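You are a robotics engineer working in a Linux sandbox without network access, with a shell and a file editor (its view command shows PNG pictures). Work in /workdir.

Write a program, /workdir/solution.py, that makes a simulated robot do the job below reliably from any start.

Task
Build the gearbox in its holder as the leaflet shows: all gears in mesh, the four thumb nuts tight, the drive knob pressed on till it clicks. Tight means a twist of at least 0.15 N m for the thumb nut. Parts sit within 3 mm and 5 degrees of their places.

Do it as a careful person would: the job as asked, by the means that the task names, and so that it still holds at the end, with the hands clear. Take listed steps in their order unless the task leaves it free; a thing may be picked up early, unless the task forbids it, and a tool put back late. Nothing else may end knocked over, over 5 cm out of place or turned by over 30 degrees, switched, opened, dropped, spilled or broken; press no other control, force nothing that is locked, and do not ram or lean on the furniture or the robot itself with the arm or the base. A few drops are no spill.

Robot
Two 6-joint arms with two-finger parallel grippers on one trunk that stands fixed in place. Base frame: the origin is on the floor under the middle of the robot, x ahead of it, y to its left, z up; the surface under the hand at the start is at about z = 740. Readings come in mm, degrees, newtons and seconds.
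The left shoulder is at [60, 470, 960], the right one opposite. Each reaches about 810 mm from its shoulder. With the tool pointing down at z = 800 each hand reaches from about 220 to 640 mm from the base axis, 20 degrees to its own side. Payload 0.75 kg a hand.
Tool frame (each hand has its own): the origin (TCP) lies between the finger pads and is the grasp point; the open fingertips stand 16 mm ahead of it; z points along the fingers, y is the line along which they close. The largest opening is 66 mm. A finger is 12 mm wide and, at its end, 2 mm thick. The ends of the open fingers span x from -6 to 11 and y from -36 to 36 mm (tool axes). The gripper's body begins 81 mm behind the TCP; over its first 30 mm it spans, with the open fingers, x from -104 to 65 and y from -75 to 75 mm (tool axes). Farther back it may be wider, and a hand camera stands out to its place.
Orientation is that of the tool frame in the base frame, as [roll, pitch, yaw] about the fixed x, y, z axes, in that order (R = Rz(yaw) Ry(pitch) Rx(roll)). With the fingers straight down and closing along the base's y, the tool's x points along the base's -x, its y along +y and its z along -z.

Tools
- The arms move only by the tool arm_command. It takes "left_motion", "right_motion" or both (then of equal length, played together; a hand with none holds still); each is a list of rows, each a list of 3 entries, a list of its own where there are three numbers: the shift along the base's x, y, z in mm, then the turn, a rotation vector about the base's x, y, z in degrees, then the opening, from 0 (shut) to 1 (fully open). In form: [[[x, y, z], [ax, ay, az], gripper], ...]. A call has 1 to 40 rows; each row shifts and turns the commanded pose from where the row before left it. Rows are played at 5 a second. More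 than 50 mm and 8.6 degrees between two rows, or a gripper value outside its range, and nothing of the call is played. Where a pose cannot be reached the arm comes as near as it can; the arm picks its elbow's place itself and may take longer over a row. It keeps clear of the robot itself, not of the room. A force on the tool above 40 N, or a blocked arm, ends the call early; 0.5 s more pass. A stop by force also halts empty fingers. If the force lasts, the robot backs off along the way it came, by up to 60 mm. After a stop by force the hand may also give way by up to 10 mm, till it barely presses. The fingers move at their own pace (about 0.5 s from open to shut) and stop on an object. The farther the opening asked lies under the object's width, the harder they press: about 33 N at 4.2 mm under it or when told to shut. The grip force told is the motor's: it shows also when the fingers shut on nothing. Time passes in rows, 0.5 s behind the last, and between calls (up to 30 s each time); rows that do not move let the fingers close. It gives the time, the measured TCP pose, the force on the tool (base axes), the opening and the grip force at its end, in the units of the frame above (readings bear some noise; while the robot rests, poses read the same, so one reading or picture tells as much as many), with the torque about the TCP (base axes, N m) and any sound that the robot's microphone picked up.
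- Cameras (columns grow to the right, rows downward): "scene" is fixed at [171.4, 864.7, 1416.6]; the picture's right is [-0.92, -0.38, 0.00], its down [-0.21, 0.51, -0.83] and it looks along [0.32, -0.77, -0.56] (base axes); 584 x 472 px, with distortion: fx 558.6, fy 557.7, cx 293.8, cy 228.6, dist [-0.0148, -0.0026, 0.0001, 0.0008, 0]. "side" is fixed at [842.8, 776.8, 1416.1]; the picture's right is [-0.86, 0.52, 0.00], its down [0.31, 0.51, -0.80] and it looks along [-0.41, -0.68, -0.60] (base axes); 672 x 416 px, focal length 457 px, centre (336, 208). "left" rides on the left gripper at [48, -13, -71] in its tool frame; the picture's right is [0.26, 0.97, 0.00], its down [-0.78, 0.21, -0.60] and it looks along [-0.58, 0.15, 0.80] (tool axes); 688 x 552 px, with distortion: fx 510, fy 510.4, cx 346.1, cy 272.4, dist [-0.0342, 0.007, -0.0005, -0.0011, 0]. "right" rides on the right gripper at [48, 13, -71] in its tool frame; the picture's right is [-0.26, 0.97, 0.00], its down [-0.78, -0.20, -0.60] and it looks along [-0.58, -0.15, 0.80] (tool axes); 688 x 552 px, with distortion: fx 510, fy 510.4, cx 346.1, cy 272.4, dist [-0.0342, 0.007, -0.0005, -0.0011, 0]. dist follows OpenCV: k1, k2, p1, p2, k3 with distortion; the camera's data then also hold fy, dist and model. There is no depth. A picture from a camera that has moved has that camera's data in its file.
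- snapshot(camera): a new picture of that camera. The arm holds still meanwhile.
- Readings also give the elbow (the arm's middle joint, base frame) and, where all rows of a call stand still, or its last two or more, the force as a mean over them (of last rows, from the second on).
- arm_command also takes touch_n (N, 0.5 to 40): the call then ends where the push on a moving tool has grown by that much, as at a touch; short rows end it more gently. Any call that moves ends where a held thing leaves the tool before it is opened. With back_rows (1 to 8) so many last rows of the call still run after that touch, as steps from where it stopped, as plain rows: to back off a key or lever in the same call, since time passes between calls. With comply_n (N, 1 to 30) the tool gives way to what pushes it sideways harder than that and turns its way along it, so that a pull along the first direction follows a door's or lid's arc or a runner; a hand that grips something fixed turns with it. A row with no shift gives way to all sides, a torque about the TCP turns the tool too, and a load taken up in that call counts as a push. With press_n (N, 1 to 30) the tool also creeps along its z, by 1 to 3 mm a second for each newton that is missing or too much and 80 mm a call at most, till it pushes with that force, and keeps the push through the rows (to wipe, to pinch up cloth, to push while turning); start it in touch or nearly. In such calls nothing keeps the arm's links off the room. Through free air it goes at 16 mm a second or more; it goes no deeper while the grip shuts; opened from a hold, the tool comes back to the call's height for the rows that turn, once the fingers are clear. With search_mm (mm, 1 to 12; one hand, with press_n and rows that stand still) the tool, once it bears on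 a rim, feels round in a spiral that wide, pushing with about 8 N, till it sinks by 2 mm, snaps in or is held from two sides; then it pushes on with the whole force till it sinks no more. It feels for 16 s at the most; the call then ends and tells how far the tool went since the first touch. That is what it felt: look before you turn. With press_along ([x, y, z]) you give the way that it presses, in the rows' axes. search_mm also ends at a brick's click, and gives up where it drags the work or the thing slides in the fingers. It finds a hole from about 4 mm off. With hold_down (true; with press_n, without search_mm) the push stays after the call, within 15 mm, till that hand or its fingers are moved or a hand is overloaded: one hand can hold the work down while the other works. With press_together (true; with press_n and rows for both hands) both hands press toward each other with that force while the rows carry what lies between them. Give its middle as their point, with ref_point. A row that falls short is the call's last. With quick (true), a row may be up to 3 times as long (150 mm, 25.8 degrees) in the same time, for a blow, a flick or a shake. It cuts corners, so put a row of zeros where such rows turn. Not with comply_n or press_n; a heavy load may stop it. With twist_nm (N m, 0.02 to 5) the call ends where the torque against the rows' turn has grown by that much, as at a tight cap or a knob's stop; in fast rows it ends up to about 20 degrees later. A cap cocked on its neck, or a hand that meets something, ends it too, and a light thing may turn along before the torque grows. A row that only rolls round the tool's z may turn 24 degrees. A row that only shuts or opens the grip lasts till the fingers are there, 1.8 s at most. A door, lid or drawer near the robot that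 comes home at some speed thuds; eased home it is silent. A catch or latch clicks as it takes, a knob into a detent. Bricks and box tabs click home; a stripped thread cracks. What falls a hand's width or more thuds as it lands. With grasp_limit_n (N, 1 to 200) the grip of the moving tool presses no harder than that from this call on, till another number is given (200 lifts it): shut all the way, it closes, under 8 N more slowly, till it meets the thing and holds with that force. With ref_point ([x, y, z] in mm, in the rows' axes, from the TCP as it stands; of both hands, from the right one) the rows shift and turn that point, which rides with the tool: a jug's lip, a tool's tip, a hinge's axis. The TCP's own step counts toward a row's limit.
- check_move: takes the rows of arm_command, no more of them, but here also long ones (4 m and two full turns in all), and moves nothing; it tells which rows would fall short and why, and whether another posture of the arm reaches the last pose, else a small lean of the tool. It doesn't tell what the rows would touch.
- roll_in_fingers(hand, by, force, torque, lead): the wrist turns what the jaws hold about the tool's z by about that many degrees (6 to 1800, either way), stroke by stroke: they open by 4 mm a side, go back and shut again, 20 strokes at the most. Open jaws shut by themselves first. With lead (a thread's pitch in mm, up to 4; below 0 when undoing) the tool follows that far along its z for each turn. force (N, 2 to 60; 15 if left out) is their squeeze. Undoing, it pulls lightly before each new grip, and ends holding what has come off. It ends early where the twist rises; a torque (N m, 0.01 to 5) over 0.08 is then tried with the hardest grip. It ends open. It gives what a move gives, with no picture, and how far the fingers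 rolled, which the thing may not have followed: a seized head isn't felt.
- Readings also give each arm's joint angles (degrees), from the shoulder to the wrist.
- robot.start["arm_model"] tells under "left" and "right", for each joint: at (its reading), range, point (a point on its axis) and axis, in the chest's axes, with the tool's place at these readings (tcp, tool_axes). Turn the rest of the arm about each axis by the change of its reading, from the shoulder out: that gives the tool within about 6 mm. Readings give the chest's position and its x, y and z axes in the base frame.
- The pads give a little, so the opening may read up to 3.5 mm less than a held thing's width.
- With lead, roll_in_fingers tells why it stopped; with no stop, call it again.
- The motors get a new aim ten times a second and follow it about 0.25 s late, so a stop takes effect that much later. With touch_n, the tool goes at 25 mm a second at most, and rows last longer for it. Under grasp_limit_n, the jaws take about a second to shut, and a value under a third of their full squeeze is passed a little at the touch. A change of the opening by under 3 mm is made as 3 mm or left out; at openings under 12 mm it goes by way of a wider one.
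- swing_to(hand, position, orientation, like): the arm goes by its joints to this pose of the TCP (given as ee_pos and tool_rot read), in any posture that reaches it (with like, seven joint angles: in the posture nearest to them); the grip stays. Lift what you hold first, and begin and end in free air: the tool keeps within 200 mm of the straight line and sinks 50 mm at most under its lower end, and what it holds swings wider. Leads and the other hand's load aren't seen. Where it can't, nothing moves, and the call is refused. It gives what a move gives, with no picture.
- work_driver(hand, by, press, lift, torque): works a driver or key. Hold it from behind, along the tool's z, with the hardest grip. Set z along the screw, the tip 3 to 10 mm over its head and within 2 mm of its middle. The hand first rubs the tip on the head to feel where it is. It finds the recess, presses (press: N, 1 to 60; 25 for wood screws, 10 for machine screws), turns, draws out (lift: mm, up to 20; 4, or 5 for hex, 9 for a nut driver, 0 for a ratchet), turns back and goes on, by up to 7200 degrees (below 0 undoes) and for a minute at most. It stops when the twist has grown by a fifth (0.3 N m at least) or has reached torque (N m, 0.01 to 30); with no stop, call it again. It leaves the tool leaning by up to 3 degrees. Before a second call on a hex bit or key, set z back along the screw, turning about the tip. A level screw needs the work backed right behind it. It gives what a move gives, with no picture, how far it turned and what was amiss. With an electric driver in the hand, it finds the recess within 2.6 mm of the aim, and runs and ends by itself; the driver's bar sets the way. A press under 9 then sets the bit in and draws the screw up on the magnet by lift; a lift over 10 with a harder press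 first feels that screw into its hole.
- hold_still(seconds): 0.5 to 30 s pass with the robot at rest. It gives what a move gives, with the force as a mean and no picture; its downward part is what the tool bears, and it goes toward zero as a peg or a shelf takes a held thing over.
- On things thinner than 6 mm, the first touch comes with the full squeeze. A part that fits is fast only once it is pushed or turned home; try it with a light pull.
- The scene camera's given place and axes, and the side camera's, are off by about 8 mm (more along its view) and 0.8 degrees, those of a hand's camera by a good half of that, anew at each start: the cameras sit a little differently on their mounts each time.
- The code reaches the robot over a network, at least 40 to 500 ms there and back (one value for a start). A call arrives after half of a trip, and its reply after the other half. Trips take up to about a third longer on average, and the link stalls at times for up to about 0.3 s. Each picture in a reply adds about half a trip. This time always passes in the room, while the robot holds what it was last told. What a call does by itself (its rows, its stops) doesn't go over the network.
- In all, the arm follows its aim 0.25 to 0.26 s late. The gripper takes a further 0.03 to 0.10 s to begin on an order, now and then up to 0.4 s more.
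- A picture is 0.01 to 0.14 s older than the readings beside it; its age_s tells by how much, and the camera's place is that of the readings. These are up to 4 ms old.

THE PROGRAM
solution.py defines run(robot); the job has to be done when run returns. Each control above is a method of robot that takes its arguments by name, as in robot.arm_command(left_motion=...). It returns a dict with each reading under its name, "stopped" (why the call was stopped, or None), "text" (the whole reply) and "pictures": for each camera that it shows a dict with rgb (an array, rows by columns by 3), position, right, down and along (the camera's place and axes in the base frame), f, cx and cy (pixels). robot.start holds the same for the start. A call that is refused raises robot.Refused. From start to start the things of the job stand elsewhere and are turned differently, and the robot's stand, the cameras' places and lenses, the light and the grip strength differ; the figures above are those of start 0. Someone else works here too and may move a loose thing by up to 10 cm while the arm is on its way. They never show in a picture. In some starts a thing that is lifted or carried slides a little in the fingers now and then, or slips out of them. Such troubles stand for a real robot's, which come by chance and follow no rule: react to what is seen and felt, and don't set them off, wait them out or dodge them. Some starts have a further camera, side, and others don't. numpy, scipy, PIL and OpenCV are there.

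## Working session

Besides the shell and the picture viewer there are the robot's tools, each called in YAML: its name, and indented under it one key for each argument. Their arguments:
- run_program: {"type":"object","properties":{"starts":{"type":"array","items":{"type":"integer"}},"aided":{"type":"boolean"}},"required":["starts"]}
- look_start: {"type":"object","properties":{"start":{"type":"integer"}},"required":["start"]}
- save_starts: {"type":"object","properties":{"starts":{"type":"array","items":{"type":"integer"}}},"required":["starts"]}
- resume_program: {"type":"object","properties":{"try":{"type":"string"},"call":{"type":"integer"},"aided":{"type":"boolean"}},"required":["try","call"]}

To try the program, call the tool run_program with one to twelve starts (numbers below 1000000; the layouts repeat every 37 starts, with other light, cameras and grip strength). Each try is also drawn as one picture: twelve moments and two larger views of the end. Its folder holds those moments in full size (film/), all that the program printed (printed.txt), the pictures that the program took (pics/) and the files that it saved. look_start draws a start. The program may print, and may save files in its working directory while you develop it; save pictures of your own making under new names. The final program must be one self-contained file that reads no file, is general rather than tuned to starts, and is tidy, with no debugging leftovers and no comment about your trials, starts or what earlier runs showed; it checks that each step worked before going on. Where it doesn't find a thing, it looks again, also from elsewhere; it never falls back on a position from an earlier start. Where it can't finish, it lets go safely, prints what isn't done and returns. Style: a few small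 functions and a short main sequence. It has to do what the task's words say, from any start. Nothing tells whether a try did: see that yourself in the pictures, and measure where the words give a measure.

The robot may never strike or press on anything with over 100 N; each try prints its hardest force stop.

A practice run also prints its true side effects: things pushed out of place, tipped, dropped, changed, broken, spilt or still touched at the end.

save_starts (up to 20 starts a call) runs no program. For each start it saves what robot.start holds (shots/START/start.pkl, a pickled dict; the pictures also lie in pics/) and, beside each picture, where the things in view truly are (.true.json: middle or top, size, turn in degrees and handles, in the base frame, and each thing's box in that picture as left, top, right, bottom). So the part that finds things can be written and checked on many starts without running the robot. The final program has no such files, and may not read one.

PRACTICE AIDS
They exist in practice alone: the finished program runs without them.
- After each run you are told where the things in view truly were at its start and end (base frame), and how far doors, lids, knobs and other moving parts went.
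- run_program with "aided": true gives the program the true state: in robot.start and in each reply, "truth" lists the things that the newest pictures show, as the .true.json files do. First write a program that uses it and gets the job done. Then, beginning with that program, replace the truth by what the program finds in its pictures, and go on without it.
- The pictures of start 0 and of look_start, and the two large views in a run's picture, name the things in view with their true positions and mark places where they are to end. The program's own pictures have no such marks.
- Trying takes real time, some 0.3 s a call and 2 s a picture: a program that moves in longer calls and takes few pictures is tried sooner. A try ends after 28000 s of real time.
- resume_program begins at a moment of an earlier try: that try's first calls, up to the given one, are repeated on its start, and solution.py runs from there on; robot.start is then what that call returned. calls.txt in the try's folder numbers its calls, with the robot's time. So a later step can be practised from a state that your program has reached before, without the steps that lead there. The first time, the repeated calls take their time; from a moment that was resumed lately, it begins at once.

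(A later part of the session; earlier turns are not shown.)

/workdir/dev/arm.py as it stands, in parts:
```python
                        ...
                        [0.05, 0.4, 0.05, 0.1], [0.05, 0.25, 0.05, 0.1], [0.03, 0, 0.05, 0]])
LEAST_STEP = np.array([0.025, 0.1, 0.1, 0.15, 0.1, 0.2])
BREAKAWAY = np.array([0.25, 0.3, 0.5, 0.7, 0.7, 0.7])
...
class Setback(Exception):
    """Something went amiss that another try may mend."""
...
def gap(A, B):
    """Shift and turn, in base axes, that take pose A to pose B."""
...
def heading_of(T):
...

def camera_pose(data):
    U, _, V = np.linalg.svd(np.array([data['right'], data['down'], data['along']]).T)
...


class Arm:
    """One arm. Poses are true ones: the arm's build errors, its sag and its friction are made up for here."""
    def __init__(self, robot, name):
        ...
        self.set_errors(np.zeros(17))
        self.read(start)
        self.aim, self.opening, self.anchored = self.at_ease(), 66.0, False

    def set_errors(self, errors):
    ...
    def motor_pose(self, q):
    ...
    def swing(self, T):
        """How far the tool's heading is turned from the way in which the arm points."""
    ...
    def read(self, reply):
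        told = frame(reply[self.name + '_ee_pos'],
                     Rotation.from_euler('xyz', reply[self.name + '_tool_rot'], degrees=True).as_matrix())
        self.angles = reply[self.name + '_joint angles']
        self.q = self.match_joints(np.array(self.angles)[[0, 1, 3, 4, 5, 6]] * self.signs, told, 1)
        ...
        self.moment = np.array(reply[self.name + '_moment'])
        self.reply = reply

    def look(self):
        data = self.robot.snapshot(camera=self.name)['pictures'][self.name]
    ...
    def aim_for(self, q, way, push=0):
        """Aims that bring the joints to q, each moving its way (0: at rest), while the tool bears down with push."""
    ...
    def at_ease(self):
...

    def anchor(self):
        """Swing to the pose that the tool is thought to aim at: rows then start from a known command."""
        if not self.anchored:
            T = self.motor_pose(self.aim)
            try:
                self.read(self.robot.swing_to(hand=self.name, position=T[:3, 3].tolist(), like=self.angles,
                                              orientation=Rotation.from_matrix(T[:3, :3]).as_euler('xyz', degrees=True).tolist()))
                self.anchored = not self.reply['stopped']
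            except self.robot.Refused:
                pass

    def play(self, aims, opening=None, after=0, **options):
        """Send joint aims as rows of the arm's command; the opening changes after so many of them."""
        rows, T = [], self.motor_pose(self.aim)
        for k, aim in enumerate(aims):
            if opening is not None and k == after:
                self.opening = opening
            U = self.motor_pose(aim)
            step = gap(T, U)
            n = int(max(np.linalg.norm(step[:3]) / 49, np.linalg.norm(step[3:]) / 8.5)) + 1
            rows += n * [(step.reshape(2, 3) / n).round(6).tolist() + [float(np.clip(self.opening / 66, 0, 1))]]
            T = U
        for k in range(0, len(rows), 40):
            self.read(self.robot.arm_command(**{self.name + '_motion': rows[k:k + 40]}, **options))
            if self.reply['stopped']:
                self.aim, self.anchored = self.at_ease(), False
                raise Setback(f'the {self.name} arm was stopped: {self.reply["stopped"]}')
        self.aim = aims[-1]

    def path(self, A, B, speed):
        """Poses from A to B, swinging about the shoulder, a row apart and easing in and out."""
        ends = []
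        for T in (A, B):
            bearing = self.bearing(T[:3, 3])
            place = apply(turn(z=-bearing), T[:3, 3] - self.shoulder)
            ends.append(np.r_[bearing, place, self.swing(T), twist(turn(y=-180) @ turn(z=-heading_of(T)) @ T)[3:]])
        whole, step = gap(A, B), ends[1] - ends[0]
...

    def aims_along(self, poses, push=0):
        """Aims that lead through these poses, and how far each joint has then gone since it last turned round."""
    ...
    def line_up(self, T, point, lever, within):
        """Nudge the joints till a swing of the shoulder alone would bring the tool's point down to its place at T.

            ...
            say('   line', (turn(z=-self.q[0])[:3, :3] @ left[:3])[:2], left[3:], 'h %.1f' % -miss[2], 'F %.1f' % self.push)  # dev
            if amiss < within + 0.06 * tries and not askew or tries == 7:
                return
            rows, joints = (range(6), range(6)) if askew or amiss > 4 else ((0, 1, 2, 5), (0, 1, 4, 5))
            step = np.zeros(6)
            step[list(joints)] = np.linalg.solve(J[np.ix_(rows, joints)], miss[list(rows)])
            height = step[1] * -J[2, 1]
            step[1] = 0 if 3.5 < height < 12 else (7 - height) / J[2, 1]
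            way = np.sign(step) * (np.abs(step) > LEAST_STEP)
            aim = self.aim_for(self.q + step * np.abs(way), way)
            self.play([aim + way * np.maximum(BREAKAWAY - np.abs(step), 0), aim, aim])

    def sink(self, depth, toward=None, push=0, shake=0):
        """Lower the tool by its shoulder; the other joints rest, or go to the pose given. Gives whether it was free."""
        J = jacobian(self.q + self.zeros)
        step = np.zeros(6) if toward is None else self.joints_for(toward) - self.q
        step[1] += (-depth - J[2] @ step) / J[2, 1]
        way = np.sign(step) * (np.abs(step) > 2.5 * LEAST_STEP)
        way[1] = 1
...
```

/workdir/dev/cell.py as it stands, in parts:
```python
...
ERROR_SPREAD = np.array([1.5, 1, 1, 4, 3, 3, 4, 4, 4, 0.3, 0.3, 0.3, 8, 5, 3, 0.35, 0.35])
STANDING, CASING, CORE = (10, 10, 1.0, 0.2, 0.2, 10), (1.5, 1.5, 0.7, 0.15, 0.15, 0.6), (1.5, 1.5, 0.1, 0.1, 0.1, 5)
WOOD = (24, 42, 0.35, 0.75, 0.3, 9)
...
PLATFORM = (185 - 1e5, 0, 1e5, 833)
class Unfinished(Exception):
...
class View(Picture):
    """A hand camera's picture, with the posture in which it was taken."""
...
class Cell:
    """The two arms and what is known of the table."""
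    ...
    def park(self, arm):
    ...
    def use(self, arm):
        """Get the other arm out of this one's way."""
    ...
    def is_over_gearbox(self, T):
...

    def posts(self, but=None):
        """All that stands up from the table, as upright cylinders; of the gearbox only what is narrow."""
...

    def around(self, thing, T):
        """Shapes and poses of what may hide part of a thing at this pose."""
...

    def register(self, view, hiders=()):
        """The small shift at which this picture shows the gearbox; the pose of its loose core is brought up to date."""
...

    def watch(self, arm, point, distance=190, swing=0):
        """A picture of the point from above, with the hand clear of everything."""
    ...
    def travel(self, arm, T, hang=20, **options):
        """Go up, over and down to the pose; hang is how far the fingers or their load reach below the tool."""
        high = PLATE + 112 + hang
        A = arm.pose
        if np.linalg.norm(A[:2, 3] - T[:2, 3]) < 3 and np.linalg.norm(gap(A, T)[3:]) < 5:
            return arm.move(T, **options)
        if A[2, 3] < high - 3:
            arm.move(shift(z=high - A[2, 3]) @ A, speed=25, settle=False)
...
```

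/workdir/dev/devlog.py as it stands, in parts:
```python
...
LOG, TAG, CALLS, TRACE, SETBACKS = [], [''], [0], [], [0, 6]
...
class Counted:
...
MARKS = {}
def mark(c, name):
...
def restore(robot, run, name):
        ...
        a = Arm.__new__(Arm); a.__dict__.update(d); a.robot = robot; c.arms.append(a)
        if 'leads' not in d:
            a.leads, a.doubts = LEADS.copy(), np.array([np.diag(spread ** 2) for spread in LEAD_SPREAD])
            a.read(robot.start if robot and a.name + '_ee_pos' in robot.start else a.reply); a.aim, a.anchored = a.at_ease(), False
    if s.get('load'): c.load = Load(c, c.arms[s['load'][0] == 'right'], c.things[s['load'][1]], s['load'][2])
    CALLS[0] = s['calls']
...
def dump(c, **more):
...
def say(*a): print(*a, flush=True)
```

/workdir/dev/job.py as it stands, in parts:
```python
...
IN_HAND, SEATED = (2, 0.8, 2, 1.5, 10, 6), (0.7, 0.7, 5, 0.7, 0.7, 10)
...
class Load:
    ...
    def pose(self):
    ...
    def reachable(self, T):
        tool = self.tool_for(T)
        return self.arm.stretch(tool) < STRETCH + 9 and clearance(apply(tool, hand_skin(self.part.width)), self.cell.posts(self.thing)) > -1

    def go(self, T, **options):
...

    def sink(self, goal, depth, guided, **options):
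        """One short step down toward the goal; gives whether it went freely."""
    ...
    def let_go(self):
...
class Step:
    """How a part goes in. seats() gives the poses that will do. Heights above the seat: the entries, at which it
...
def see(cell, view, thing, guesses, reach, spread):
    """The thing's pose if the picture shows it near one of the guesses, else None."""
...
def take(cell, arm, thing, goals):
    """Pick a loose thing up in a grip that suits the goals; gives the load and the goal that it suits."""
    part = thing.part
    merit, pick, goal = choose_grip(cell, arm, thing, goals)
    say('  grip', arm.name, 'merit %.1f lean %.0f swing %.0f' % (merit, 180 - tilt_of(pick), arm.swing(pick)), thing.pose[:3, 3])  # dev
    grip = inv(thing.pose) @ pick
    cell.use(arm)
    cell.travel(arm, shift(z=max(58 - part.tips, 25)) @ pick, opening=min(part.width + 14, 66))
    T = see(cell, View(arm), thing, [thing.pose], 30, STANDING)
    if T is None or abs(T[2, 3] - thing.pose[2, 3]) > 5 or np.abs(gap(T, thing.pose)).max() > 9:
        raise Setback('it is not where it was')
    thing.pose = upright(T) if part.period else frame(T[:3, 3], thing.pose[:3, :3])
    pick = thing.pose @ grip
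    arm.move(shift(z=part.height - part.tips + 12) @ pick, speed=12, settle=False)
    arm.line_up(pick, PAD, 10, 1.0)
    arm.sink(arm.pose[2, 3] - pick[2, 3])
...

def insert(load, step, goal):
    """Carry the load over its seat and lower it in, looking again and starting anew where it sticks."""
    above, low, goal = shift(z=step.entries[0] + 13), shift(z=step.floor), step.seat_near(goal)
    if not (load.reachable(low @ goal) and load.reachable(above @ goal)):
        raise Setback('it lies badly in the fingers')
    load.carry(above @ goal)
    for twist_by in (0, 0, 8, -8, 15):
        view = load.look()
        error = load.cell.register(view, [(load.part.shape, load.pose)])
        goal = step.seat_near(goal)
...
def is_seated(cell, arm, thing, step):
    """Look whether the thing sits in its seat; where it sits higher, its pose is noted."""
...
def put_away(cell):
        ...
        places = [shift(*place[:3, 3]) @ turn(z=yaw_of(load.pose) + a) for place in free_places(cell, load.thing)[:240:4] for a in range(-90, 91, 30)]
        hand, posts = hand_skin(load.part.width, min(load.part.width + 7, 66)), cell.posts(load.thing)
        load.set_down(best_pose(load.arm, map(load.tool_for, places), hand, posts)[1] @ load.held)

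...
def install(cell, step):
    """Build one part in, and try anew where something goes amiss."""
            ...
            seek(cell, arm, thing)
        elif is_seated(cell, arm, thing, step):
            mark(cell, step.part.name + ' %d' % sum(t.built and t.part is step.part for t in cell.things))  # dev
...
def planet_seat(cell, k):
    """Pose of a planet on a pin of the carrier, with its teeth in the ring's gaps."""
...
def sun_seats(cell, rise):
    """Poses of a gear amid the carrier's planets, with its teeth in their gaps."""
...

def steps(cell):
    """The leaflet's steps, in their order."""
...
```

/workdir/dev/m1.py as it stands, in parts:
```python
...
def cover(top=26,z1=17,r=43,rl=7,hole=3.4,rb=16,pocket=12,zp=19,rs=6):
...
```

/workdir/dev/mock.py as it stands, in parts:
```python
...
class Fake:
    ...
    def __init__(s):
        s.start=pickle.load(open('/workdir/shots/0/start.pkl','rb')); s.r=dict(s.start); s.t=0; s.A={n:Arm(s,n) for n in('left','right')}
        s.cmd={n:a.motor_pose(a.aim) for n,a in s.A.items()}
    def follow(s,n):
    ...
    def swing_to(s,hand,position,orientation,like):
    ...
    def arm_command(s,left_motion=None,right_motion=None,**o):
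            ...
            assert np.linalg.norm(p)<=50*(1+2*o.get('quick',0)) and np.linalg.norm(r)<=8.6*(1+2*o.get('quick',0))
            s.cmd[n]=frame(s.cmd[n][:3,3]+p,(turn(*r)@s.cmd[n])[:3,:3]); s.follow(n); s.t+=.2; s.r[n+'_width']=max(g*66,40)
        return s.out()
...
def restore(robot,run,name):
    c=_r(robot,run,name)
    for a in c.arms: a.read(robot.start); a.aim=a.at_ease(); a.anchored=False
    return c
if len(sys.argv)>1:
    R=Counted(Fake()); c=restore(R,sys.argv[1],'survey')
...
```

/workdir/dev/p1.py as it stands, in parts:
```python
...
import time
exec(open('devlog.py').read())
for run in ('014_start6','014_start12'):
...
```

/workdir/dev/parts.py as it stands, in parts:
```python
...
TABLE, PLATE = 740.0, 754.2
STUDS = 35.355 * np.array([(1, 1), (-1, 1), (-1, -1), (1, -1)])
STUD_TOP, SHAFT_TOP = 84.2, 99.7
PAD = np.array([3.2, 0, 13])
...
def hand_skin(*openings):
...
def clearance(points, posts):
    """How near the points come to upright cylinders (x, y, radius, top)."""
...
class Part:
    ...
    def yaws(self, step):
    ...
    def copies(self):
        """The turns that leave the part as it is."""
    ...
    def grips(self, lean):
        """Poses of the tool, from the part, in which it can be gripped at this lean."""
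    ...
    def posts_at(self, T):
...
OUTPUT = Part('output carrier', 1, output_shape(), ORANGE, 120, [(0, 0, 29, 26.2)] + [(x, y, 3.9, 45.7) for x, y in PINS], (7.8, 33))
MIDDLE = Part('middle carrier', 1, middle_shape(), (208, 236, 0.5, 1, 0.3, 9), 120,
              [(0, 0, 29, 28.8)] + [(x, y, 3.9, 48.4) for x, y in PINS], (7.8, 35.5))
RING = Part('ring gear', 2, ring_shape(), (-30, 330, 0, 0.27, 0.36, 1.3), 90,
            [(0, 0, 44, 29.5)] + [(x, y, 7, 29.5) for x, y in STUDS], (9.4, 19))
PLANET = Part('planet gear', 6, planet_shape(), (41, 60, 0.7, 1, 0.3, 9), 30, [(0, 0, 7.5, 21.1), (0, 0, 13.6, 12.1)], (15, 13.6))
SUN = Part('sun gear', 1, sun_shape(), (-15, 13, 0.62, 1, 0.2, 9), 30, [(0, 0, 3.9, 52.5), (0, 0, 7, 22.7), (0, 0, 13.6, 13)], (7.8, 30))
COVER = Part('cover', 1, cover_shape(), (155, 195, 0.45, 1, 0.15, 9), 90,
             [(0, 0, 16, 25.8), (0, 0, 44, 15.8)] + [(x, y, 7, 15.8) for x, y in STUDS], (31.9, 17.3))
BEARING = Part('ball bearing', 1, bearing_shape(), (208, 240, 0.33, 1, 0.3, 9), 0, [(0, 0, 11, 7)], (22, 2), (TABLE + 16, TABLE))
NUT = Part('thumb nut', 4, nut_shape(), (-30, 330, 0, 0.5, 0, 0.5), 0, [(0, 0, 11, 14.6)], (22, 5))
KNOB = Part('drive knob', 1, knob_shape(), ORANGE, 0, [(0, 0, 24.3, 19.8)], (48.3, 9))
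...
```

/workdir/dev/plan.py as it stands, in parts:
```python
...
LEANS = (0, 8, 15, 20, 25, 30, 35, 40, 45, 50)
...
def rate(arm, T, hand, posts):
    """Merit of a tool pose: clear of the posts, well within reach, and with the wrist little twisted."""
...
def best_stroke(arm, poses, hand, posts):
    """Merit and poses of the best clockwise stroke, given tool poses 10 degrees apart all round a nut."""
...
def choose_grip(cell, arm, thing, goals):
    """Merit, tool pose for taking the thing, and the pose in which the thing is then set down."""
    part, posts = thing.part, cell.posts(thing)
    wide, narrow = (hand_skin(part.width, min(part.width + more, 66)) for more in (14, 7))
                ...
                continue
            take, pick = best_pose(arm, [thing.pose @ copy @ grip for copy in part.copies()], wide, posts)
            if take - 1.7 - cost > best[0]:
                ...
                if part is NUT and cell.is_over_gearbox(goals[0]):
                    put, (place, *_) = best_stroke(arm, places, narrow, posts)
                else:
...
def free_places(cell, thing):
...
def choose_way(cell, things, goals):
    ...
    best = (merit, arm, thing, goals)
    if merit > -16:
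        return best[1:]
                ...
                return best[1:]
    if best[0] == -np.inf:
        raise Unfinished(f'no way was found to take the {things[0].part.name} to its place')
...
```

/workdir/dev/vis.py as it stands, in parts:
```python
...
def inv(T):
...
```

View /workdir/pics/a.png

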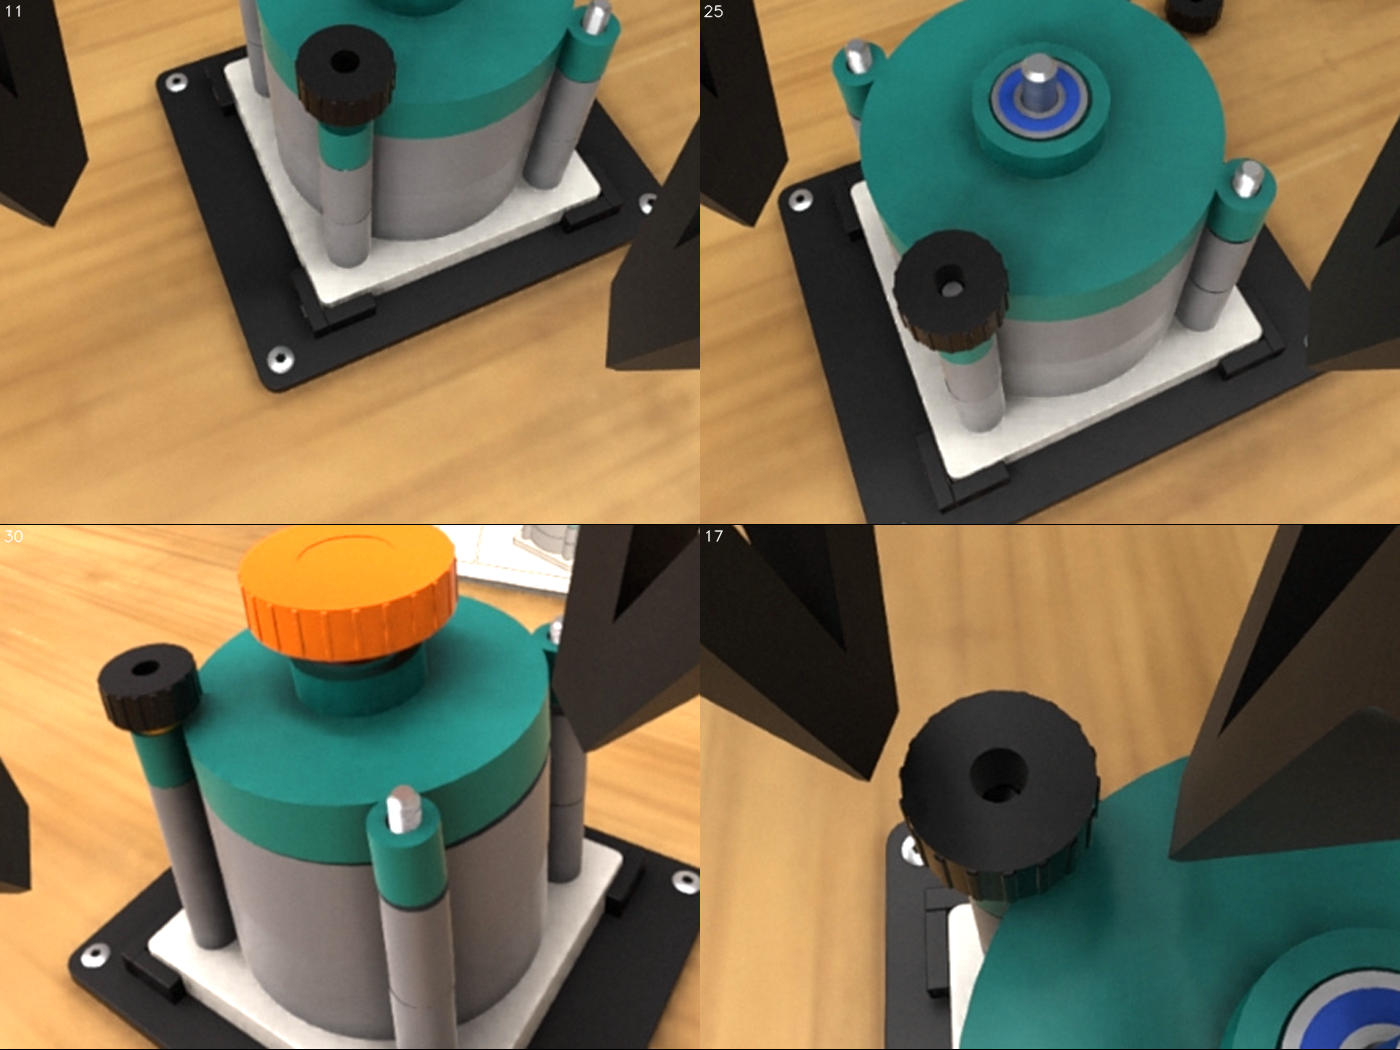

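```bash
cd /workdir/dev; python3 - <<'E'
a=open('arm.py').read()
a=a.replace("LEAST_STEP = np.array([0.025, 0.1, 0.1, 0.15, 0.1, 0.2])","LEAST_STEP = np.array([0.05, 0.1, 0.15, 0.2, 0.12, 0.2])")
a=a.replace("""        self.read(start)
        self.aim, self.opening, self.anchored = self.at_ease(), 66.0, False
""","""        self.opening, self.anchored, self.heard = 66.0, False, []
        self.read(start)
        self.command = self.motor_pose(self.at_ease())
""")
a=a.replace("""        self.reply = reply

""","""        self.heard += [reply['heard']] if reply.get('heard') else []
        self.reply = reply

""")
a=a.replace("""        told = frame(reply[self.name + '_ee_pos'],
                     Rotation.from_euler('xyz', reply[self.name + '_tool_rot'], degrees=True).as_matrix())
""","""        told = told_pose(reply[self.name + '_ee_pos'], reply[self.name + '_tool_rot'])
""")
a=a.replace("def camera_pose(data):","""def told_pose(position, orientation):
    return frame(position, Rotation.from_euler('xyz', orientation, degrees=True).as_matrix())


def camera_pose(data):""")
old=a[a.index("    def anchor(self):"):a.index("    def path(self")]
new='''    def anchor(self):
        """Swing to where the tool is anyway, so that rows start from a known command."""
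        if not self.anchored:
            T = self.motor_pose(self.at_ease())
            position, orientation = T[:3, 3].round(1), Rotation.from_matrix(T[:3, :3]).as_euler('xyz', degrees=True).round(1)
            try:
                self.read(self.robot.swing_to(hand=self.name, position=position.tolist(), orientation=orientation.tolist(), like=self.angles))
                self.command, self.anchored = told_pose(position, orientation), not self.reply['stopped']
            except self.robot.Refused:
                pass

    def rows_to(self, T, longest):
        """Rows that take the command to this pose; they are rounded as the robot rounds them."""
        step, rows = gap(self.command, T), []
        for left in range(int(max(np.linalg.norm(step[:3]) / 49, np.linalg.norm(step[3:]) / 8.5) / longest) + 1, 0, -1):
            step = gap(self.command, T) / left
            move, spin = step[:3].round(1), step[3:].round(2)
            self.command = frame(self.command[:3, 3] + move, (turn(*spin) @ self.command)[:3, :3])
            rows.append([move.tolist(), spin.tolist(), min(self.opening / 66, 1.0)])
        return rows

    def play(self, aims, opening=None, after=0, **options):
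        """Send joint aims as rows of the arm's command; the opening changes after so many of them."""
        rows = []
        for k, aim in enumerate(aims):
            if opening is not None and k == after:
                self.opening = float(opening)
            rows += self.rows_to(self.motor_pose(aim), 3 if options.get('quick') else 1)
        self.aim = aims[-1]
        for k in range(0, len(rows), 40):
            self.read(self.robot.arm_command(**{self.name + '_motion': rows[k:k + 40]}, **options))
            if self.reply['stopped']:
                self.command, self.anchored = self.motor_pose(self.q), False
                raise Setback(f'the {self.name} arm {self.reply["stopped"]}')

'''
a=a.replace(old,new)
old=a[a.index("            if amiss < within + 0.06"):a.index("    def sink(self")]
new='''            rows, joints = (range(6), range(6)) if askew or amiss > 4 else ((0, 1, 2, 5), (0, 1, 4, 5))
            step = np.zeros(6)
            step[list(joints)] = np.linalg.solve(J[np.ix_(rows, joints)], miss[list(rows)])
            height = step[1] * -J[2, 1]
            step[1] = 0 if 3.5 < height < 12 else (7 - height) / J[2, 1]
            way = np.sign(step) * (np.abs(step) > LEAST_STEP)
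            if amiss < within + 0.08 * tries and not askew or not way.any() or tries == 7:
                return
            aim, kick = self.aim_for(self.q + step * np.abs(way), way), way * np.maximum(BREAKAWAY - np.abs(step), 0)
            self.play([aim + kick, aim - 0.4 * kick, aim - 0.4 * kick])

'''
a=a.replace(old,new).replace("np.abs(step) > 2.5 * LEAST_STEP","np.abs(step) > 1.7 * LEAST_STEP")
open('arm.py','w').write(a)

c=open('cell.py').read()
c=c.replace("STANDING, CASING, CORE = (10, 10, 1.0, 0.2, 0.2, 10), (1.5, 1.5, 0.7, 0.15, 0.15, 0.6), (1.5, 1.5, 0.1, 0.1, 0.1, 5)",
"STANDING, CASING = (10, 10, 1.0, 0.2, 0.2, 10), (1, 1, 0.5, 0.1, 0.1, 0.4)\nCORE_IN_VIEW, CORE_UNDER_LOAD = (1.5, 1.5, 0.1, 0.1, 0.1, 5), (0.4, 0.4, 0.4, 0.1, 0.1, 1.5)")
old=c[c.index("    def posts(self"):c.index("    def around")]
new='''    def posts(self, but=None, at=None):
        """All that stands up from the table, as upright cylinders; for work at the gearbox, not its wide bodies."""
        posts = [(*apply(self.holder, (x, y, 0))[:2], 3, PLATE + STUD_TOP) for x, y in STUDS]
        posts += [(*apply(self.holder, (x, y, 0))[:2], 29, PLATE) for x in (-30, 30) for y in (-30, 30)] + [PLATFORM]
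        bearing, inside = but is not None and but.part is BEARING, at is not None and self.is_over_gearbox(at)
        if self.stand is not None and not bearing:
            posts += [(*self.stand, 35, TABLE + 6), (*self.stand, 7, TABLE + 23)]
        for thing in self.things:
            if thing is not but:
                posts += [post for post in thing.part.posts_at(thing.pose)
                          if not (thing.built and inside) or post[2] < 12 or post[3] > PLATE + 80 and not bearing]
        return np.array(posts)

'''
c=c.replace(old,new)
old=c[c.index("    def register(self"):c.index("    def watch")]
new='''    def register(self, view):
        """The small shift at which this picture shows the gearbox; the pose of its loose core is brought up to date."""
        C = inv(view.camera)
        others = [view.fingers] + ([(self.load.part.shape, C @ self.load.pose)] if self.load else [])
        T, share, _ = view.fit(self.casing, C @ self.holder, CASING, others, (8, 6, 4, 3, 2, 2), about=shift(z=50))
        error = inv(C) @ T @ inv(self.holder) if share > 0.58 else np.eye(4)
        say('  casing', twist(shift(z=-50) @ inv(self.holder) @ inv(C) @ T @ shift(z=50)), 'share %.2f' % share, len(view.outline(self.casing, T, others)[0]))  # dev
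        LOG[-1].setdefault('fits', []).append((self.casing, T))  # dev
        if self.core:
            C = C @ error
            others += [(self.casing, C @ self.holder)] + [(t.shape, C @ t.pose) for t in self.things if t.built and t.part is BEARING]
            T, share, _ = view.fit(self.core.shape, C @ self.core.pose, CORE_UNDER_LOAD if self.load else CORE_IN_VIEW, others,
                                   (10, 8, 6, 4, 3, 2, 2))
            say('  core', twist(inv(self.core.pose) @ inv(C) @ T), twist(inv(self.holder) @ inv(C) @ T), 'share %.2f' % share, len(view.outline(self.core.shape, T, others)[0]))  # dev
            LOG[-1]['fits'].append((self.core.shape, T))  # dev
            if share > 0.55:
                self.core.pose = shift(*(inv(C) @ T)[:2, 3], self.core.pose[2, 3]) @ turn(z=yaw_of(inv(C) @ T))
        return error

'''
c=c.replace(old,new)
old=c[c.index("        if np.linalg.norm(A[:2, 3] - T[:2, 3]) < 3"):c.index("        if A[2, 3] < high - 3")]
new='''        hand, posts = hand_skin(arm.opening, options.get('opening', arm.opening)), self.posts()
        if self.load is None and all(clearance(apply(U, hand), posts) > 10 for U in arm.path(A, T, 12)):
            return arm.move(T, speed=25, **options)
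'''
c=c.replace(old,new).replace('"""Go up, over and down to the pose; hang','"""Go straight to the pose if the way is clear, else up, over and down; hang').replace("how far the fingers or their load reach below the tool.","how far the load reaches down.")
open('cell.py','w').write(c)

p=open('plan.py').read()
p=p.replace("part, posts = thing.part, cell.posts(thing)","part, here, there = thing.part, cell.posts(thing, thing.pose), cell.posts(thing, goals[0])")
p=p.replace("part.copies()], wide, posts)","part.copies()], wide, here)").replace("places, narrow, posts)","places, narrow, there)")
open('plan.py','w').write(p)

j=open('job.py').read()
j=j.replace("self.cell.posts(self.thing)) > -1","self.cell.posts(self.thing, T)) > -1")
old=j[j.index("    part = thing.part\n    merit, pick"):j.index("    arm.line_up(pick, PAD")]
new='''    part = thing.part
    T = see(cell, cell.watch(arm, apply(thing.pose, (0, 0, part.height / 2))), thing, [thing.pose], 24, STANDING)
    if T is None or abs(T[2, 3] - thing.pose[2, 3]) > 5:
        raise Setback('it is not where it was')
    thing.pose = upright(T)
    merit, pick, goal = choose_grip(cell, arm, thing, goals)
    if pick is None:
        raise Setback('there is no room to grip it')
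    say('  grip', arm.name, 'merit %.1f lean %.0f swing %.0f' % (merit, 180 - tilt_of(pick), arm.swing(pick)), thing.pose[:3, 3])  # dev
    grip = inv(thing.pose) @ pick
    cell.travel(arm, shift(z=part.height - part.tips + 14) @ pick, opening=min(part.width + 14, 66))
'''
j=j.replace(old,new).replace("arm.line_up(pick, PAD, 10, 1.0)","arm.line_up(pick, PAD, 10, 1.3)")
j=j.replace("load.cell.register(view, [(load.part.shape, load.pose)])","load.cell.register(view)")
j=j.replace("""            insert(load, step, goal)
        except""","""            insert(load, step, goal)
            thing.built = step.part is KNOB
        except""")
j=j.replace("        elif is_seated(cell, arm, thing, step):","        elif thing.built or is_seated(cell, arm, thing, step):")
j=j.replace("cell.posts(load.thing)\n        load.set_down","cell.posts(load.thing)\n        load.set_down")
j=j[:j.index("def steps(cell):")].rstrip()+"\n"
open('job.py','w').write(j)

d=open('devlog.py').read()
d=d.replace("a.aim, a.anchored = a.at_ease(), False","a.anchored = False").replace("        if 'leads' not in d:","        a.heard = []\n        if 'leads' not in d:")
d=d.replace("    if s.get('load')","    for a in c.arms:\n        if not hasattr(a, 'command'): a.command, a.anchored = a.motor_pose(a.at_ease()), False\n    if s.get('load')")
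open('devlog.py','w').write(d)
E
cat > last.py <<'E'
from job import *

NUT_FREE, NUT_NEARLY_HOME, PITCH, TWIST = 82.2, 77.6, 1.0, 0.3
CROSSWISE = STUDS[[0, 2, 1, 3]]


def row_angle(T):
    """How far a row may turn the hand round an upright axis: the more it leans, the less."""
    return min(20, 5 / max(np.hypot(*T[:2, 2]), 0.01))


def turn_nut(arm, axis, by, **options):
    """Turn what the hand holds clockwise round the upright through axis, bearing down a little.

    Gives the twist felt at the end (N m), and whether the fingers went round as meant."""
    start, n = arm.pose, int(by / row_angle(arm.pose)) + 1
    poses = [shift(*axis) @ turn(z=-a) @ shift(*-axis) @ shift(z=-PITCH * a / 360) @ start for a in by * np.arange(1, n + 1) / n]
    try:
        arm.play(arm.aims_along(poses, push=3)[0], quick=True, **options)
    except Setback as trouble:
        say('  ', trouble)  # dev
        pass
    felt = arm.moment @ arm.pose[:3, 2] / arm.pose[2, 2]
    say('  turned %d' % by, twist(inv(poses[-1]) @ arm.pose), 'z %.1f' % (apply(arm.pose, PAD)[2] - PLATE), 'w', arm.width, arm.reply[arm.name + '_grip_force'], arm.reply[arm.name + '_contact_force'], arm.moment, 'tz %.2f' % felt, 't', arm.reply['time'])  # dev
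    return felt, not arm.reply['stopped'] and np.linalg.norm(apply(arm.pose, PAD) - apply(poses[-1], PAD)) < 4


def start_thread(load):
    """Give a nut that sits on the tip of its stud a first turn, and let go."""
    arm, axis = load.arm, load.pose[:3, 3]
    hand, posts = hand_skin(NUT.width, NUT.width + 7), load.cell.posts(load.thing, load.pose)
    room = next((a for a in range(10, 240, 10) if rate(arm, shift(*axis) @ turn(z=-a) @ shift(*-axis) @ arm.pose, hand, posts) < -20), 240)
    turn_nut(arm, axis, max(room - 10, 20))
    load.let_go()


class Stroke:
    """The poses in which one arm turns a nut, from the first grip to the last."""

    def __init__(self, cell, nut, stud):
        self.cell, self.nut, self.axis = cell, nut, apply(cell.holder, (*stud, 0))
        hand, posts = hand_skin(NUT.width, NUT.width + 14), cell.posts(nut, nut.pose)
        ways = [(*best_stroke(arm, [shift(*self.axis + (0, 0, NUT_NEARLY_HOME)) @ copy @ NUT.grips(lean)[0] for copy in NUT.copies()],
                              hand, posts), lean, arm) for arm in cell.arms for lean in LEANS]
        merit, self.poses, lean, self.arm = max(ways, key=lambda way: way[0] + len(way[1]) / 3 - way[2] / 12)
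        if merit == -np.inf:
            raise Unfinished('no hand can turn a thumb nut')
        self.angle = 10 * len(self.poses) - 10
        say('  strokes', self.arm.name, 'merit %.1f' % merit, lean, self.angle)  # dev
        cell.use(self.arm)
        cell.travel(self.arm, shift(z=24) @ self.lifted(self.poses[0]), opening=NUT.width + 14)
        self.arm.move(self.lifted(self.poses[0]), speed=6)

    @property
    def level(self):
        return self.nut.pose[2, 3] - PLATE

    def lifted(self, T):
        return shift(z=self.level - NUT_NEARLY_HOME) @ T

    def look(self):
        """See how far down the nut is."""
        guesses = [shift(*self.axis[:2], self.nut.pose[2, 3] + z) for z in (0, 3, -3)]
        T = see(self.cell, View(self.arm), self.nut, guesses, 12, SEATED)
        if T is None:
            raise Setback('it is not on its stud')
        self.nut.pose = shift(*self.axis[:2], T[2, 3])
        say('  nut at %.2f' % self.level, twist(inv(self.lifted(self.poses[0])) @ self.arm.pose))  # dev

    def go_back(self):
        """Open the fingers and take them back to the first grip."""
        arm = self.arm
        arm.grip(NUT.width + 14)
        arm.anchor()
        back = wrap(heading_of(self.poses[0]) - heading_of(arm.pose) - 150) + 150
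        angles = np.linspace(-back, 0, int(abs(back) / (1.2 * row_angle(arm.pose))) + 2)[1:]
        aims = arm.aims_along([shift(*self.axis) @ turn(z=a) @ shift(*-self.axis) @ self.lifted(self.poses[0]) for a in angles])[0]
        arm.play(aims + aims[-1:], quick=True)
        if np.linalg.norm(apply(arm.pose, PAD) - apply(self.lifted(self.poses[0]), PAD)) > 3.5:
            arm.move(self.lifted(self.poses[0]), speed=5)

    def leave(self):
        self.arm.grip(NUT.width + 14)
        self.arm.move(shift(z=30) @ self.arm.pose, speed=10, settle=False)


def run_down(cell, nut, stud):
    """Spin a nut down till it is just short of the cover."""
    stroke, idle = Stroke(cell, nut, stud), 0
    stroke.look()
    while stroke.level > NUT_NEARLY_HOME + 0.15:
        before, turned, smooth = stroke.level, 0, True
        while smooth and turned < 500 and stroke.level > NUT_NEARLY_HOME + 0.1:
            by = min(stroke.angle, 360 * (stroke.level - NUT_NEARLY_HOME) / PITCH)
            stroke.arm.grip(0, grasp_limit_n=15)
            smooth = turn_nut(stroke.arm, stroke.axis, by, twist_nm=0.2)[1]
            nut.pose[2, 3], turned = nut.pose[2, 3] - PITCH * by / 360 * smooth, turned + by
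            stroke.go_back()
        stroke.look()
        idle = idle + 1 if before - stroke.level < 0.3 else 0
        if idle > 3 or idle and stroke.level < NUT_NEARLY_HOME + 1:
            break
    stroke.leave()
    if stroke.level > NUT_FREE - 2:
        raise Unfinished('a thumb nut does not run down its thread')


def tighten(cell, nut, stud):
    """Turn a nut on in short steps till the wrist feels that it is tight."""
    stroke, tight = Stroke(cell, nut, stud), 0
    for _ in range(4 + 720 // stroke.angle):
        stroke.arm.grip(0, grasp_limit_n=22)
        for _ in range(stroke.angle // 15):
            felt, smooth = turn_nut(stroke.arm, stroke.axis, 15)
            if felt > TWIST or not smooth:
                tight += felt > 0.6 * TWIST
                break
        if tight == 2:
            stroke.arm.grip(NUT.width + 14)  # dev
            stroke.look()  # dev
            return stroke.leave()
        stroke.go_back()
    stroke.leave()
    raise Unfinished('a thumb nut does not get tight')


def press_home(load):
    """Push the knob down its shaft, harder and harder, till it clicks; then let go."""
    arm = load.arm
    for push in (10, 16, 21, 25, 29, 33, 0, 20, 27, 33):
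        if arm.heard:
            break
        if push:
            arm.sink(1.5, push=push)
        else:
            arm.grip(KNOB.width + 7)
            arm.grip(0)
        say('  press', push, twist(inv(load.cell.holder) @ load.pose), arm.reply[arm.name + '_contact_force'], arm.width)  # dev
    clicked = bool(arm.heard)
    load.let_go()
    if not clicked:
        raise Unfinished('the drive knob does not click home')


def at(cell, z, place=(0, 0), turns=(0,)):
    """Seats at this height over the base plate."""
    return lambda: [cell.holder @ shift(*place, z) @ turn(z=a) for a in turns]


def stack(cell):
    """The leaflet's steps up to the nuts, in their order."""
    planets = [Step(PLANET, lambda k=k: [planet_seat(cell, k)], [19.5], 7) for k in range(3)]
    return [Step(OUTPUT, at(cell, -8.6, turns=range(0, 120, 15)), [8.6], 3.5, 1),
            Step(RING, at(cell, 0), [STUD_TOP], STUD_TOP - 6), *planets,
            Step(MIDDLE, lambda: sun_seats(cell, 1), [11.1], 5),
            Step(RING, at(cell, 30), [STUD_TOP - 30], STUD_TOP - 36), *planets,
            Step(SUN, lambda: sun_seats(cell, 0), [12.1], 6),
            Step(COVER, at(cell, 60), [SHAFT_TOP - 60, STUD_TOP - 60], 18),
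            Step(BEARING, at(cell, 79), [SHAFT_TOP - 79], 8, 5)]


def fasten(cell):
    nuts = []
    for stud in CROSSWISE:
        nuts.append(install(cell, Step(NUT, at(cell, NUT_FREE, stud), [STUD_TOP - NUT_FREE], 1.3, -0.8, start_thread)))
        run_down(cell, nuts[-1], stud)
        mark(cell, 'down %d' % len(nuts))  # dev
    for nut, stud in zip(nuts[::-1], CROSSWISE[::-1]):
        tighten(cell, nut, stud)
        mark(cell, 'tight %d %d' % tuple(np.sign(stud)))  # dev


def knob_on(cell):
    arm = min(cell.arms, key=lambda arm: np.linalg.norm(arm.shoulder - cell.holder[:3, 3]))
    cell.register(cell.watch(arm, apply(cell.holder, (0, 0, SHAFT_TOP))))
    install(cell, Step(KNOB, lambda: [shift(*cell.core.pose[:2, 3], PLATE + 91)], [SHAFT_TOP - 91], 4.5, 0.5, press_home))


def run(robot):
    robot = Counted(robot)  # dev
    cell = Cell(robot)
    try:
        survey(cell)
        for step in stack(cell):
            install(cell, step)
        fasten(cell)
        knob_on(cell)
        print('The gearbox is built.')
    except (Unfinished, Setback) as trouble:
        print(f'Not done: {trouble}.')
    finally:  # dev
        dump(cell)  # dev
    cell.watch(cell.arms[cell.busy == 'right'], apply(cell.holder, (0, 0, 60)), 240); dump(cell)  # dev
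    for arm in cell.arms:
        cell.park(arm)
    say('== end', SETBACKS[0], 'setbacks;', [k for k in MARKS if 'setb' not in k][-1])  # dev
E
sed -i 's/    load.carry(above @ goal)/    load.carry(above @ goal)\n    load.arm.heard.clear()/' job.py
cat > build.sh <<'E'
#!/bin/bash
cd /workdir/dev; cat vis.py arm.py parts.py cell.py plan.py job.py last.py devlog.py "$@" | grep -v -E '^from (vis|arm|parts|cell|job|plan|tools|devlog) import' > ../solution.py; python3 -m py_compile ../solution.py
E
python3 - <<'E'
m=open('/workdir/dev/mock.py').read()
m=m[:m.index("if len(sys.argv)>1:")]+'''
_s=Arm.sink
def sink(s,depth,toward=None,push=0,shake=0):
    if push: s.heard.append('snap'); return False
    return _s(s,depth,toward,push,shake)
Arm.sink=sink
_t=turn_nut
def turn_nut(arm,axis,by,**o):
    f,ok=_t(arm,axis,by,**o); return (.4 if by==15 and np.random.rand()<.2 else f),ok
def survey(c):
    d=restore(c.arms[0].robot,sys.argv[1],'survey'); c.__dict__.update(d.__dict__)
run(Fake())
'''
m=m.replace("frame(s.cmd[n][:3,3]+p,(turn(*r)","frame(s.cmd[n][:3,3]+np.round(p,1),(turn(*np.round(r,2))").replace("a.motor_pose(a.aim)","a.command")
open('/workdir/dev/mock.py','w').write(m)
E
./build.sh && time python3 mock.py 017_start12 > /tmp/m2.txt;  grep -E '==|grip|: |strokes' /tmp/m2.txt | cut -c1-150; tail -3 /tmp/m2.txt
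```

```text
  grip left merit -5.7 lean 0 swing -20 [512.07 440.93 739.74]
== output carrier 1: call 107 t 31 cpu 4 real 4
  grip left merit -7.8 lean 0 swing -17 [350.81 480.08 739.46]
== ring gear 1: call 139 t 81 cpu 6 real 5
  grip left merit -11.5 lean 25 swing 5 [400.91  22.31 739.95]
== planet gear 1: call 162 t 114 cpu 10 real 10
  grip left merit -9.2 lean 8 swing 0 [345.55  -6.18 739.95]
== planet gear 2: call 185 t 146 cpu 14 real 13
  grip left merit -11.7 lean 25 swing 14 [348.84 157.96 740.07]
== planet gear 3: call 208 t 180 cpu 16 real 16
  grip left merit -5.0 lean 8 swing -17 [548.06 228.78 740.04]
== middle carrier 1: call 228 t 207 cpu 18 real 17
  grip left merit -7.0 lean 15 swing 22 [422.   291.61 739.65]
== ring gear 2: call 255 t 247 cpu 19 real 19
  grip left merit -11.5 lean 35 swing 12 [ 376.73 -126.28  739.8 ]
== planet gear 4: call 277 t 279 cpu 21 real 20
  grip right merit -3.4 lean 0 swing 3 [ 544.64 -322.58  739.9 ]
  grip left merit -10.3 lean 15 swing -6 [337.81   0.06 740.  ]
== planet gear 5: call 317 t 346 cpu 25 real 24
  grip right merit -3.4 lean 0 swing 6 [ 335.55 -298.54  739.91]
  grip left merit -10.2 lean 20 swing -1 [338.49   0.9  740.  ]
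== planet gear 6: call 357 t 411 cpu 27 real 27
  grip left merit -6.1 lean 25 swing -0 [675.84 283.63 740.02]
== sun gear 1: call 377 t 440 cpu 28 real 27
  grip left merit -10.9 lean 40 swing 13 [525.67 -70.   739.09]
== cover 1: call 402 t 475 cpu 29 real 28
  grip right merit -15.6 lean 50 swing 44 [ 467.87 -241.52  755.95]
== ball bearing 1: call 424 t 510 cpu 30 real 29
  grip left merit -8.4 lean 20 swing -2 [317.49  60.75 740.17]
== thumb nut 1: call 445 t 547 cpu 32 real 32
  strokes left merit -5.1 30 120
== down 1: call 509 t 672 cpu 34 real 33
  grip left merit -8.1 lean 25 swing -5 [416.96 -49.39 740.  ]
== thumb nut 2: call 528 t 705 cpu 36 real 35
  strokes left merit -4.8 25 120
== down 2: call 592 t 822 cpu 37 real 36
  grip left merit -5.1 lean 0 swing 4 [318.02 357.26 740.16]
== thumb nut 3: call 611 t 856 cpu 38 real 38
  strokes left merit -3.9 0 220
Not done: a thumb nut does not run down its thread.
== end 0 setbacks; thumb nut 3
   move [-0.02 -0.01  0.05  0.   -0.03 -0.02] [ 1. -1.  1. -0.  1.  1.] [-0.12  0.09 -0.18] F -0.3
   move [ 0.15 -0.73  0.36 -0.07 -0.09  0.09] [-0.  0. -0.  0.  0. -0.] [0.19 0.01 0.19] F 0.0
== end 0 setbacks; thumb nut 3
real	0m39.572s
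user	0m38.647s
sys	0m0.748s
```

```bash
cd /workdir/dev; grep -A12 'strokes left merit -3.9' /tmp/m2.txt | cut -c1-170; python3 - <<'E'
p=open('plan.py').read()
old=p[p.index("    if merit > -16:"):p.index("    if best[0] == -np.inf:")]
new='''    if merit > -13:
        return best[1:]
    tries = [(thing, place) for k in range(0, 60, 6) for thing in things[:3] for place in free_places(cell, thing)[k:k + 1]]
    for count, (thing, place) in enumerate(tries):
        stops = [place @ turn(z=a) for a in thing.part.yaws(15)]
        (first, _, stop), arm = max(((choose_grip(cell, arm, thing, stops), arm) for arm in cell.arms), key=lambda way: way[0][0])
        if first > -np.inf:
            now, thing.pose = thing.pose, stop
            second = max(choose_grip(cell, arm, thing, goals)[0] for arm in cell.arms)
            thing.pose = now
            if min(first, second) - 3 > best[0]:
                best = (min(first, second) - 3, arm, thing, [stop])
        if best[0] > -14 - count / 2:
            break
'''
p=p.replace(old,new)
p=p.replace("tries = [(thing, place) for k in range(0, 60, 6) for thing in things[:3] for place in free_places(cell, thing)[k:k + 1]]",
"places = free_places(cell, things[0])[:60:6]\n    tries = [(thing, place) for place in places for thing in things]")
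open('plan.py','w').write(p)
m=open('mock.py').read()
m=m.replace("else f),ok","else f),True")
open('mock.py','w').write(m)
E
./build.sh && time python3 mock.py 017_start27 > /tmp/m2.txt;  grep -E '==|grip|: |strokes' /tmp/m2.txt | cut -c1-150; tail -3 /tmp/m2.txt
```

```text
  strokes left merit -3.9 0 220
   move [ 0.01  0.01 -0.03  0.09  0.03 -0.01] [ 1.  1. -1. -0.  1. -1.] [ 0.02 -0.01  0.01] F -0.3
   move [-0.16 -0.    0.01  0.09  0.    0.12] [ 0.  1.  1. -0. -1. -0.] [ 0.07 -0.02  0.  ] F -0.3
  [pic 76 call 614 t 863]
  see thumb nut [0. 0. 0. 0. 0. 0.] share 0.90 seen 1.00
  nut at 82.20 [ 0.06 -0.01  0.   -0.   -0.02  0.01]
  turned 220 [-0.65 -0.98  4.63  0.48 -0.19  0.01] z 85.2 w 40 0.1 [0.0, 0.6, -0.3] [-0.01  0.01 -0.02] tz -0.02 t 867.1000000000464
  [pic 77 call 619 t 871]
  see thumb nut [0. 0. 0. 0. 0. 0.] share 0.90 seen 1.00
  nut at 82.20 [-0.07 -0.01  0.03 -0.01 -0.02 -0.01]
  turned 220 [-0.58 -0.99  4.71  0.49 -0.19  0.  ] z 85.1 w 40 0.1 [0.0, 0.6, -0.3] [-0.01  0.01 -0.02] tz -0.02 t 875.3000000000478
  [pic 78 call 624 t 879]
  see thumb nut [0. 0. 0. 0. 0. 0.] share 0.90 seen 1.00
  grip left merit -4.8 lean 0 swing -47 [542.05 226.86 740.58]
== output carrier 1: call 108 t 31 cpu 3 real 2
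  grip left merit -6.6 lean 0 swing 6 [542.98 355.3  739.52]
== ring gear 1: call 141 t 80 cpu 5 real 4
  grip left merit -10.9 lean 25 swing -16 [ 284.36 -134.35  740.08]
== planet gear 1: call 163 t 112 cpu 7 real 6
  grip right merit -11.8 lean 35 swing 11 [491.39 -46.92 740.01]
== planet gear 2: call 187 t 150 cpu 9 real 8
  grip right merit -3.5 lean 0 swing -1 [ 497.48 -287.29  739.77]
  grip left merit -8.7 lean 0 swing 11 [323.4    0.76 740.  ]
== planet gear 3: call 226 t 214 cpu 14 real 13
  grip left merit -3.8 lean 0 swing -8 [408.56 255.09 740.17]
== middle carrier 1: call 246 t 241 cpu 14 real 14
  grip left merit -6.6 lean 0 swing -41 [402.09 497.24 739.06]
== ring gear 2: call 272 t 281 cpu 16 real 15
  grip right merit -12.4 lean 35 swing -4 [544.9  -57.16 739.93]
== planet gear 4: call 295 t 317 cpu 17 real 16
  grip right merit -12.2 lean 35 swing -13 [ 542.5  -235.    739.96]
== planet gear 5: call 316 t 348 cpu 18 real 17
  grip right merit -11.2 lean 30 swing 5 [ 502.61 -113.14  739.89]
== planet gear 6: call 337 t 377 cpu 18 real 18
  grip left merit -6.5 lean 20 swing -31 [548.21  80.1  739.94]
== sun gear 1: call 358 t 411 cpu 19 real 18
  grip right merit -7.7 lean 35 swing 32 [ 377.08 -174.55  739.  ]
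== cover 1: call 384 t 451 cpu 20 real 19
  grip right merit -8.9 lean 35 swing 54 [ 266.33 -231.62  755.9 ]
== ball bearing 1: call 404 t 482 cpu 21 real 20
  grip left merit -5.7 lean 8 swing -11 [327.49 158.96 740.04]
== thumb nut 1: call 425 t 523 cpu 23 real 22
  strokes left merit -3.7 0 220
== down 1: call 465 t 596 cpu 24 real 23
  grip right merit -9.5 lean 30 swing 113 [ 226.18 -347.02  740.18]
  grip left merit -5.0 lean 0 swing 11 [320.37  -1.05 740.  ]
== thumb nut 2: call 503 t 673 cpu 30 real 30
  strokes left merit -3.8 0 220
== down 2: call 543 t 746 cpu 31 real 31
  grip right merit -11.5 lean 35 swing 6 [536.69  28.03 740.15]
== thumb nut 3: call 565 t 784 cpu 33 real 32
  strokes left merit -4.8 25 140
== down 3: call 623 t 897 cpu 34 real 34
  grip right merit -11.3 lean 35 swing 125 [ 201.1  -250.49  740.15]
  grip left merit -5.9 lean 8 swing 1 [335.09 -31.6  740.  ]
== thumb nut 4: call 661 t 976 cpu 39 real 38
  strokes left merit -4.0 0 220
== down 4: call 701 t 1049 cpu 40 real 40
  strokes left merit -4.0 0 220
== tight 1 -1: call 719 t 1069 cpu 41 real 41
  strokes left merit -4.8 25 140
== tight -1 1: call 735 t 1088 cpu 42 real 41
  strokes left merit -3.8 0 220
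== tight -1 -1: call 755 t 1112 cpu 42 real 42
  strokes left merit -3.7 0 220
== tight 1 1: call 775 t 1137 cpu 43 real 43
  grip right merit -7.5 lean 35 swing 51 [ 305.04 -324.85  739.96]
== drive knob 1: call 796 t 1171 cpu 44 real 44
== end 0 setbacks; drive knob 1
   move [ 0.15 -0.75 -0.4   0.1   0.07  0.12] [-0.  0.  0. -0. -0. -0.] [ 0.01  0.09 -0.13] F -0.3
   move [-0.01 -0.01 -0.04  0.1   0.04 -0.01] [-1. -1.  1. -0.  1. -1.] [0.03 0.07 0.24] F 0.0
== end 0 setbacks; drive knob 1
real	0m45.233s
user	0m43.654s
sys	0m1.080s
```

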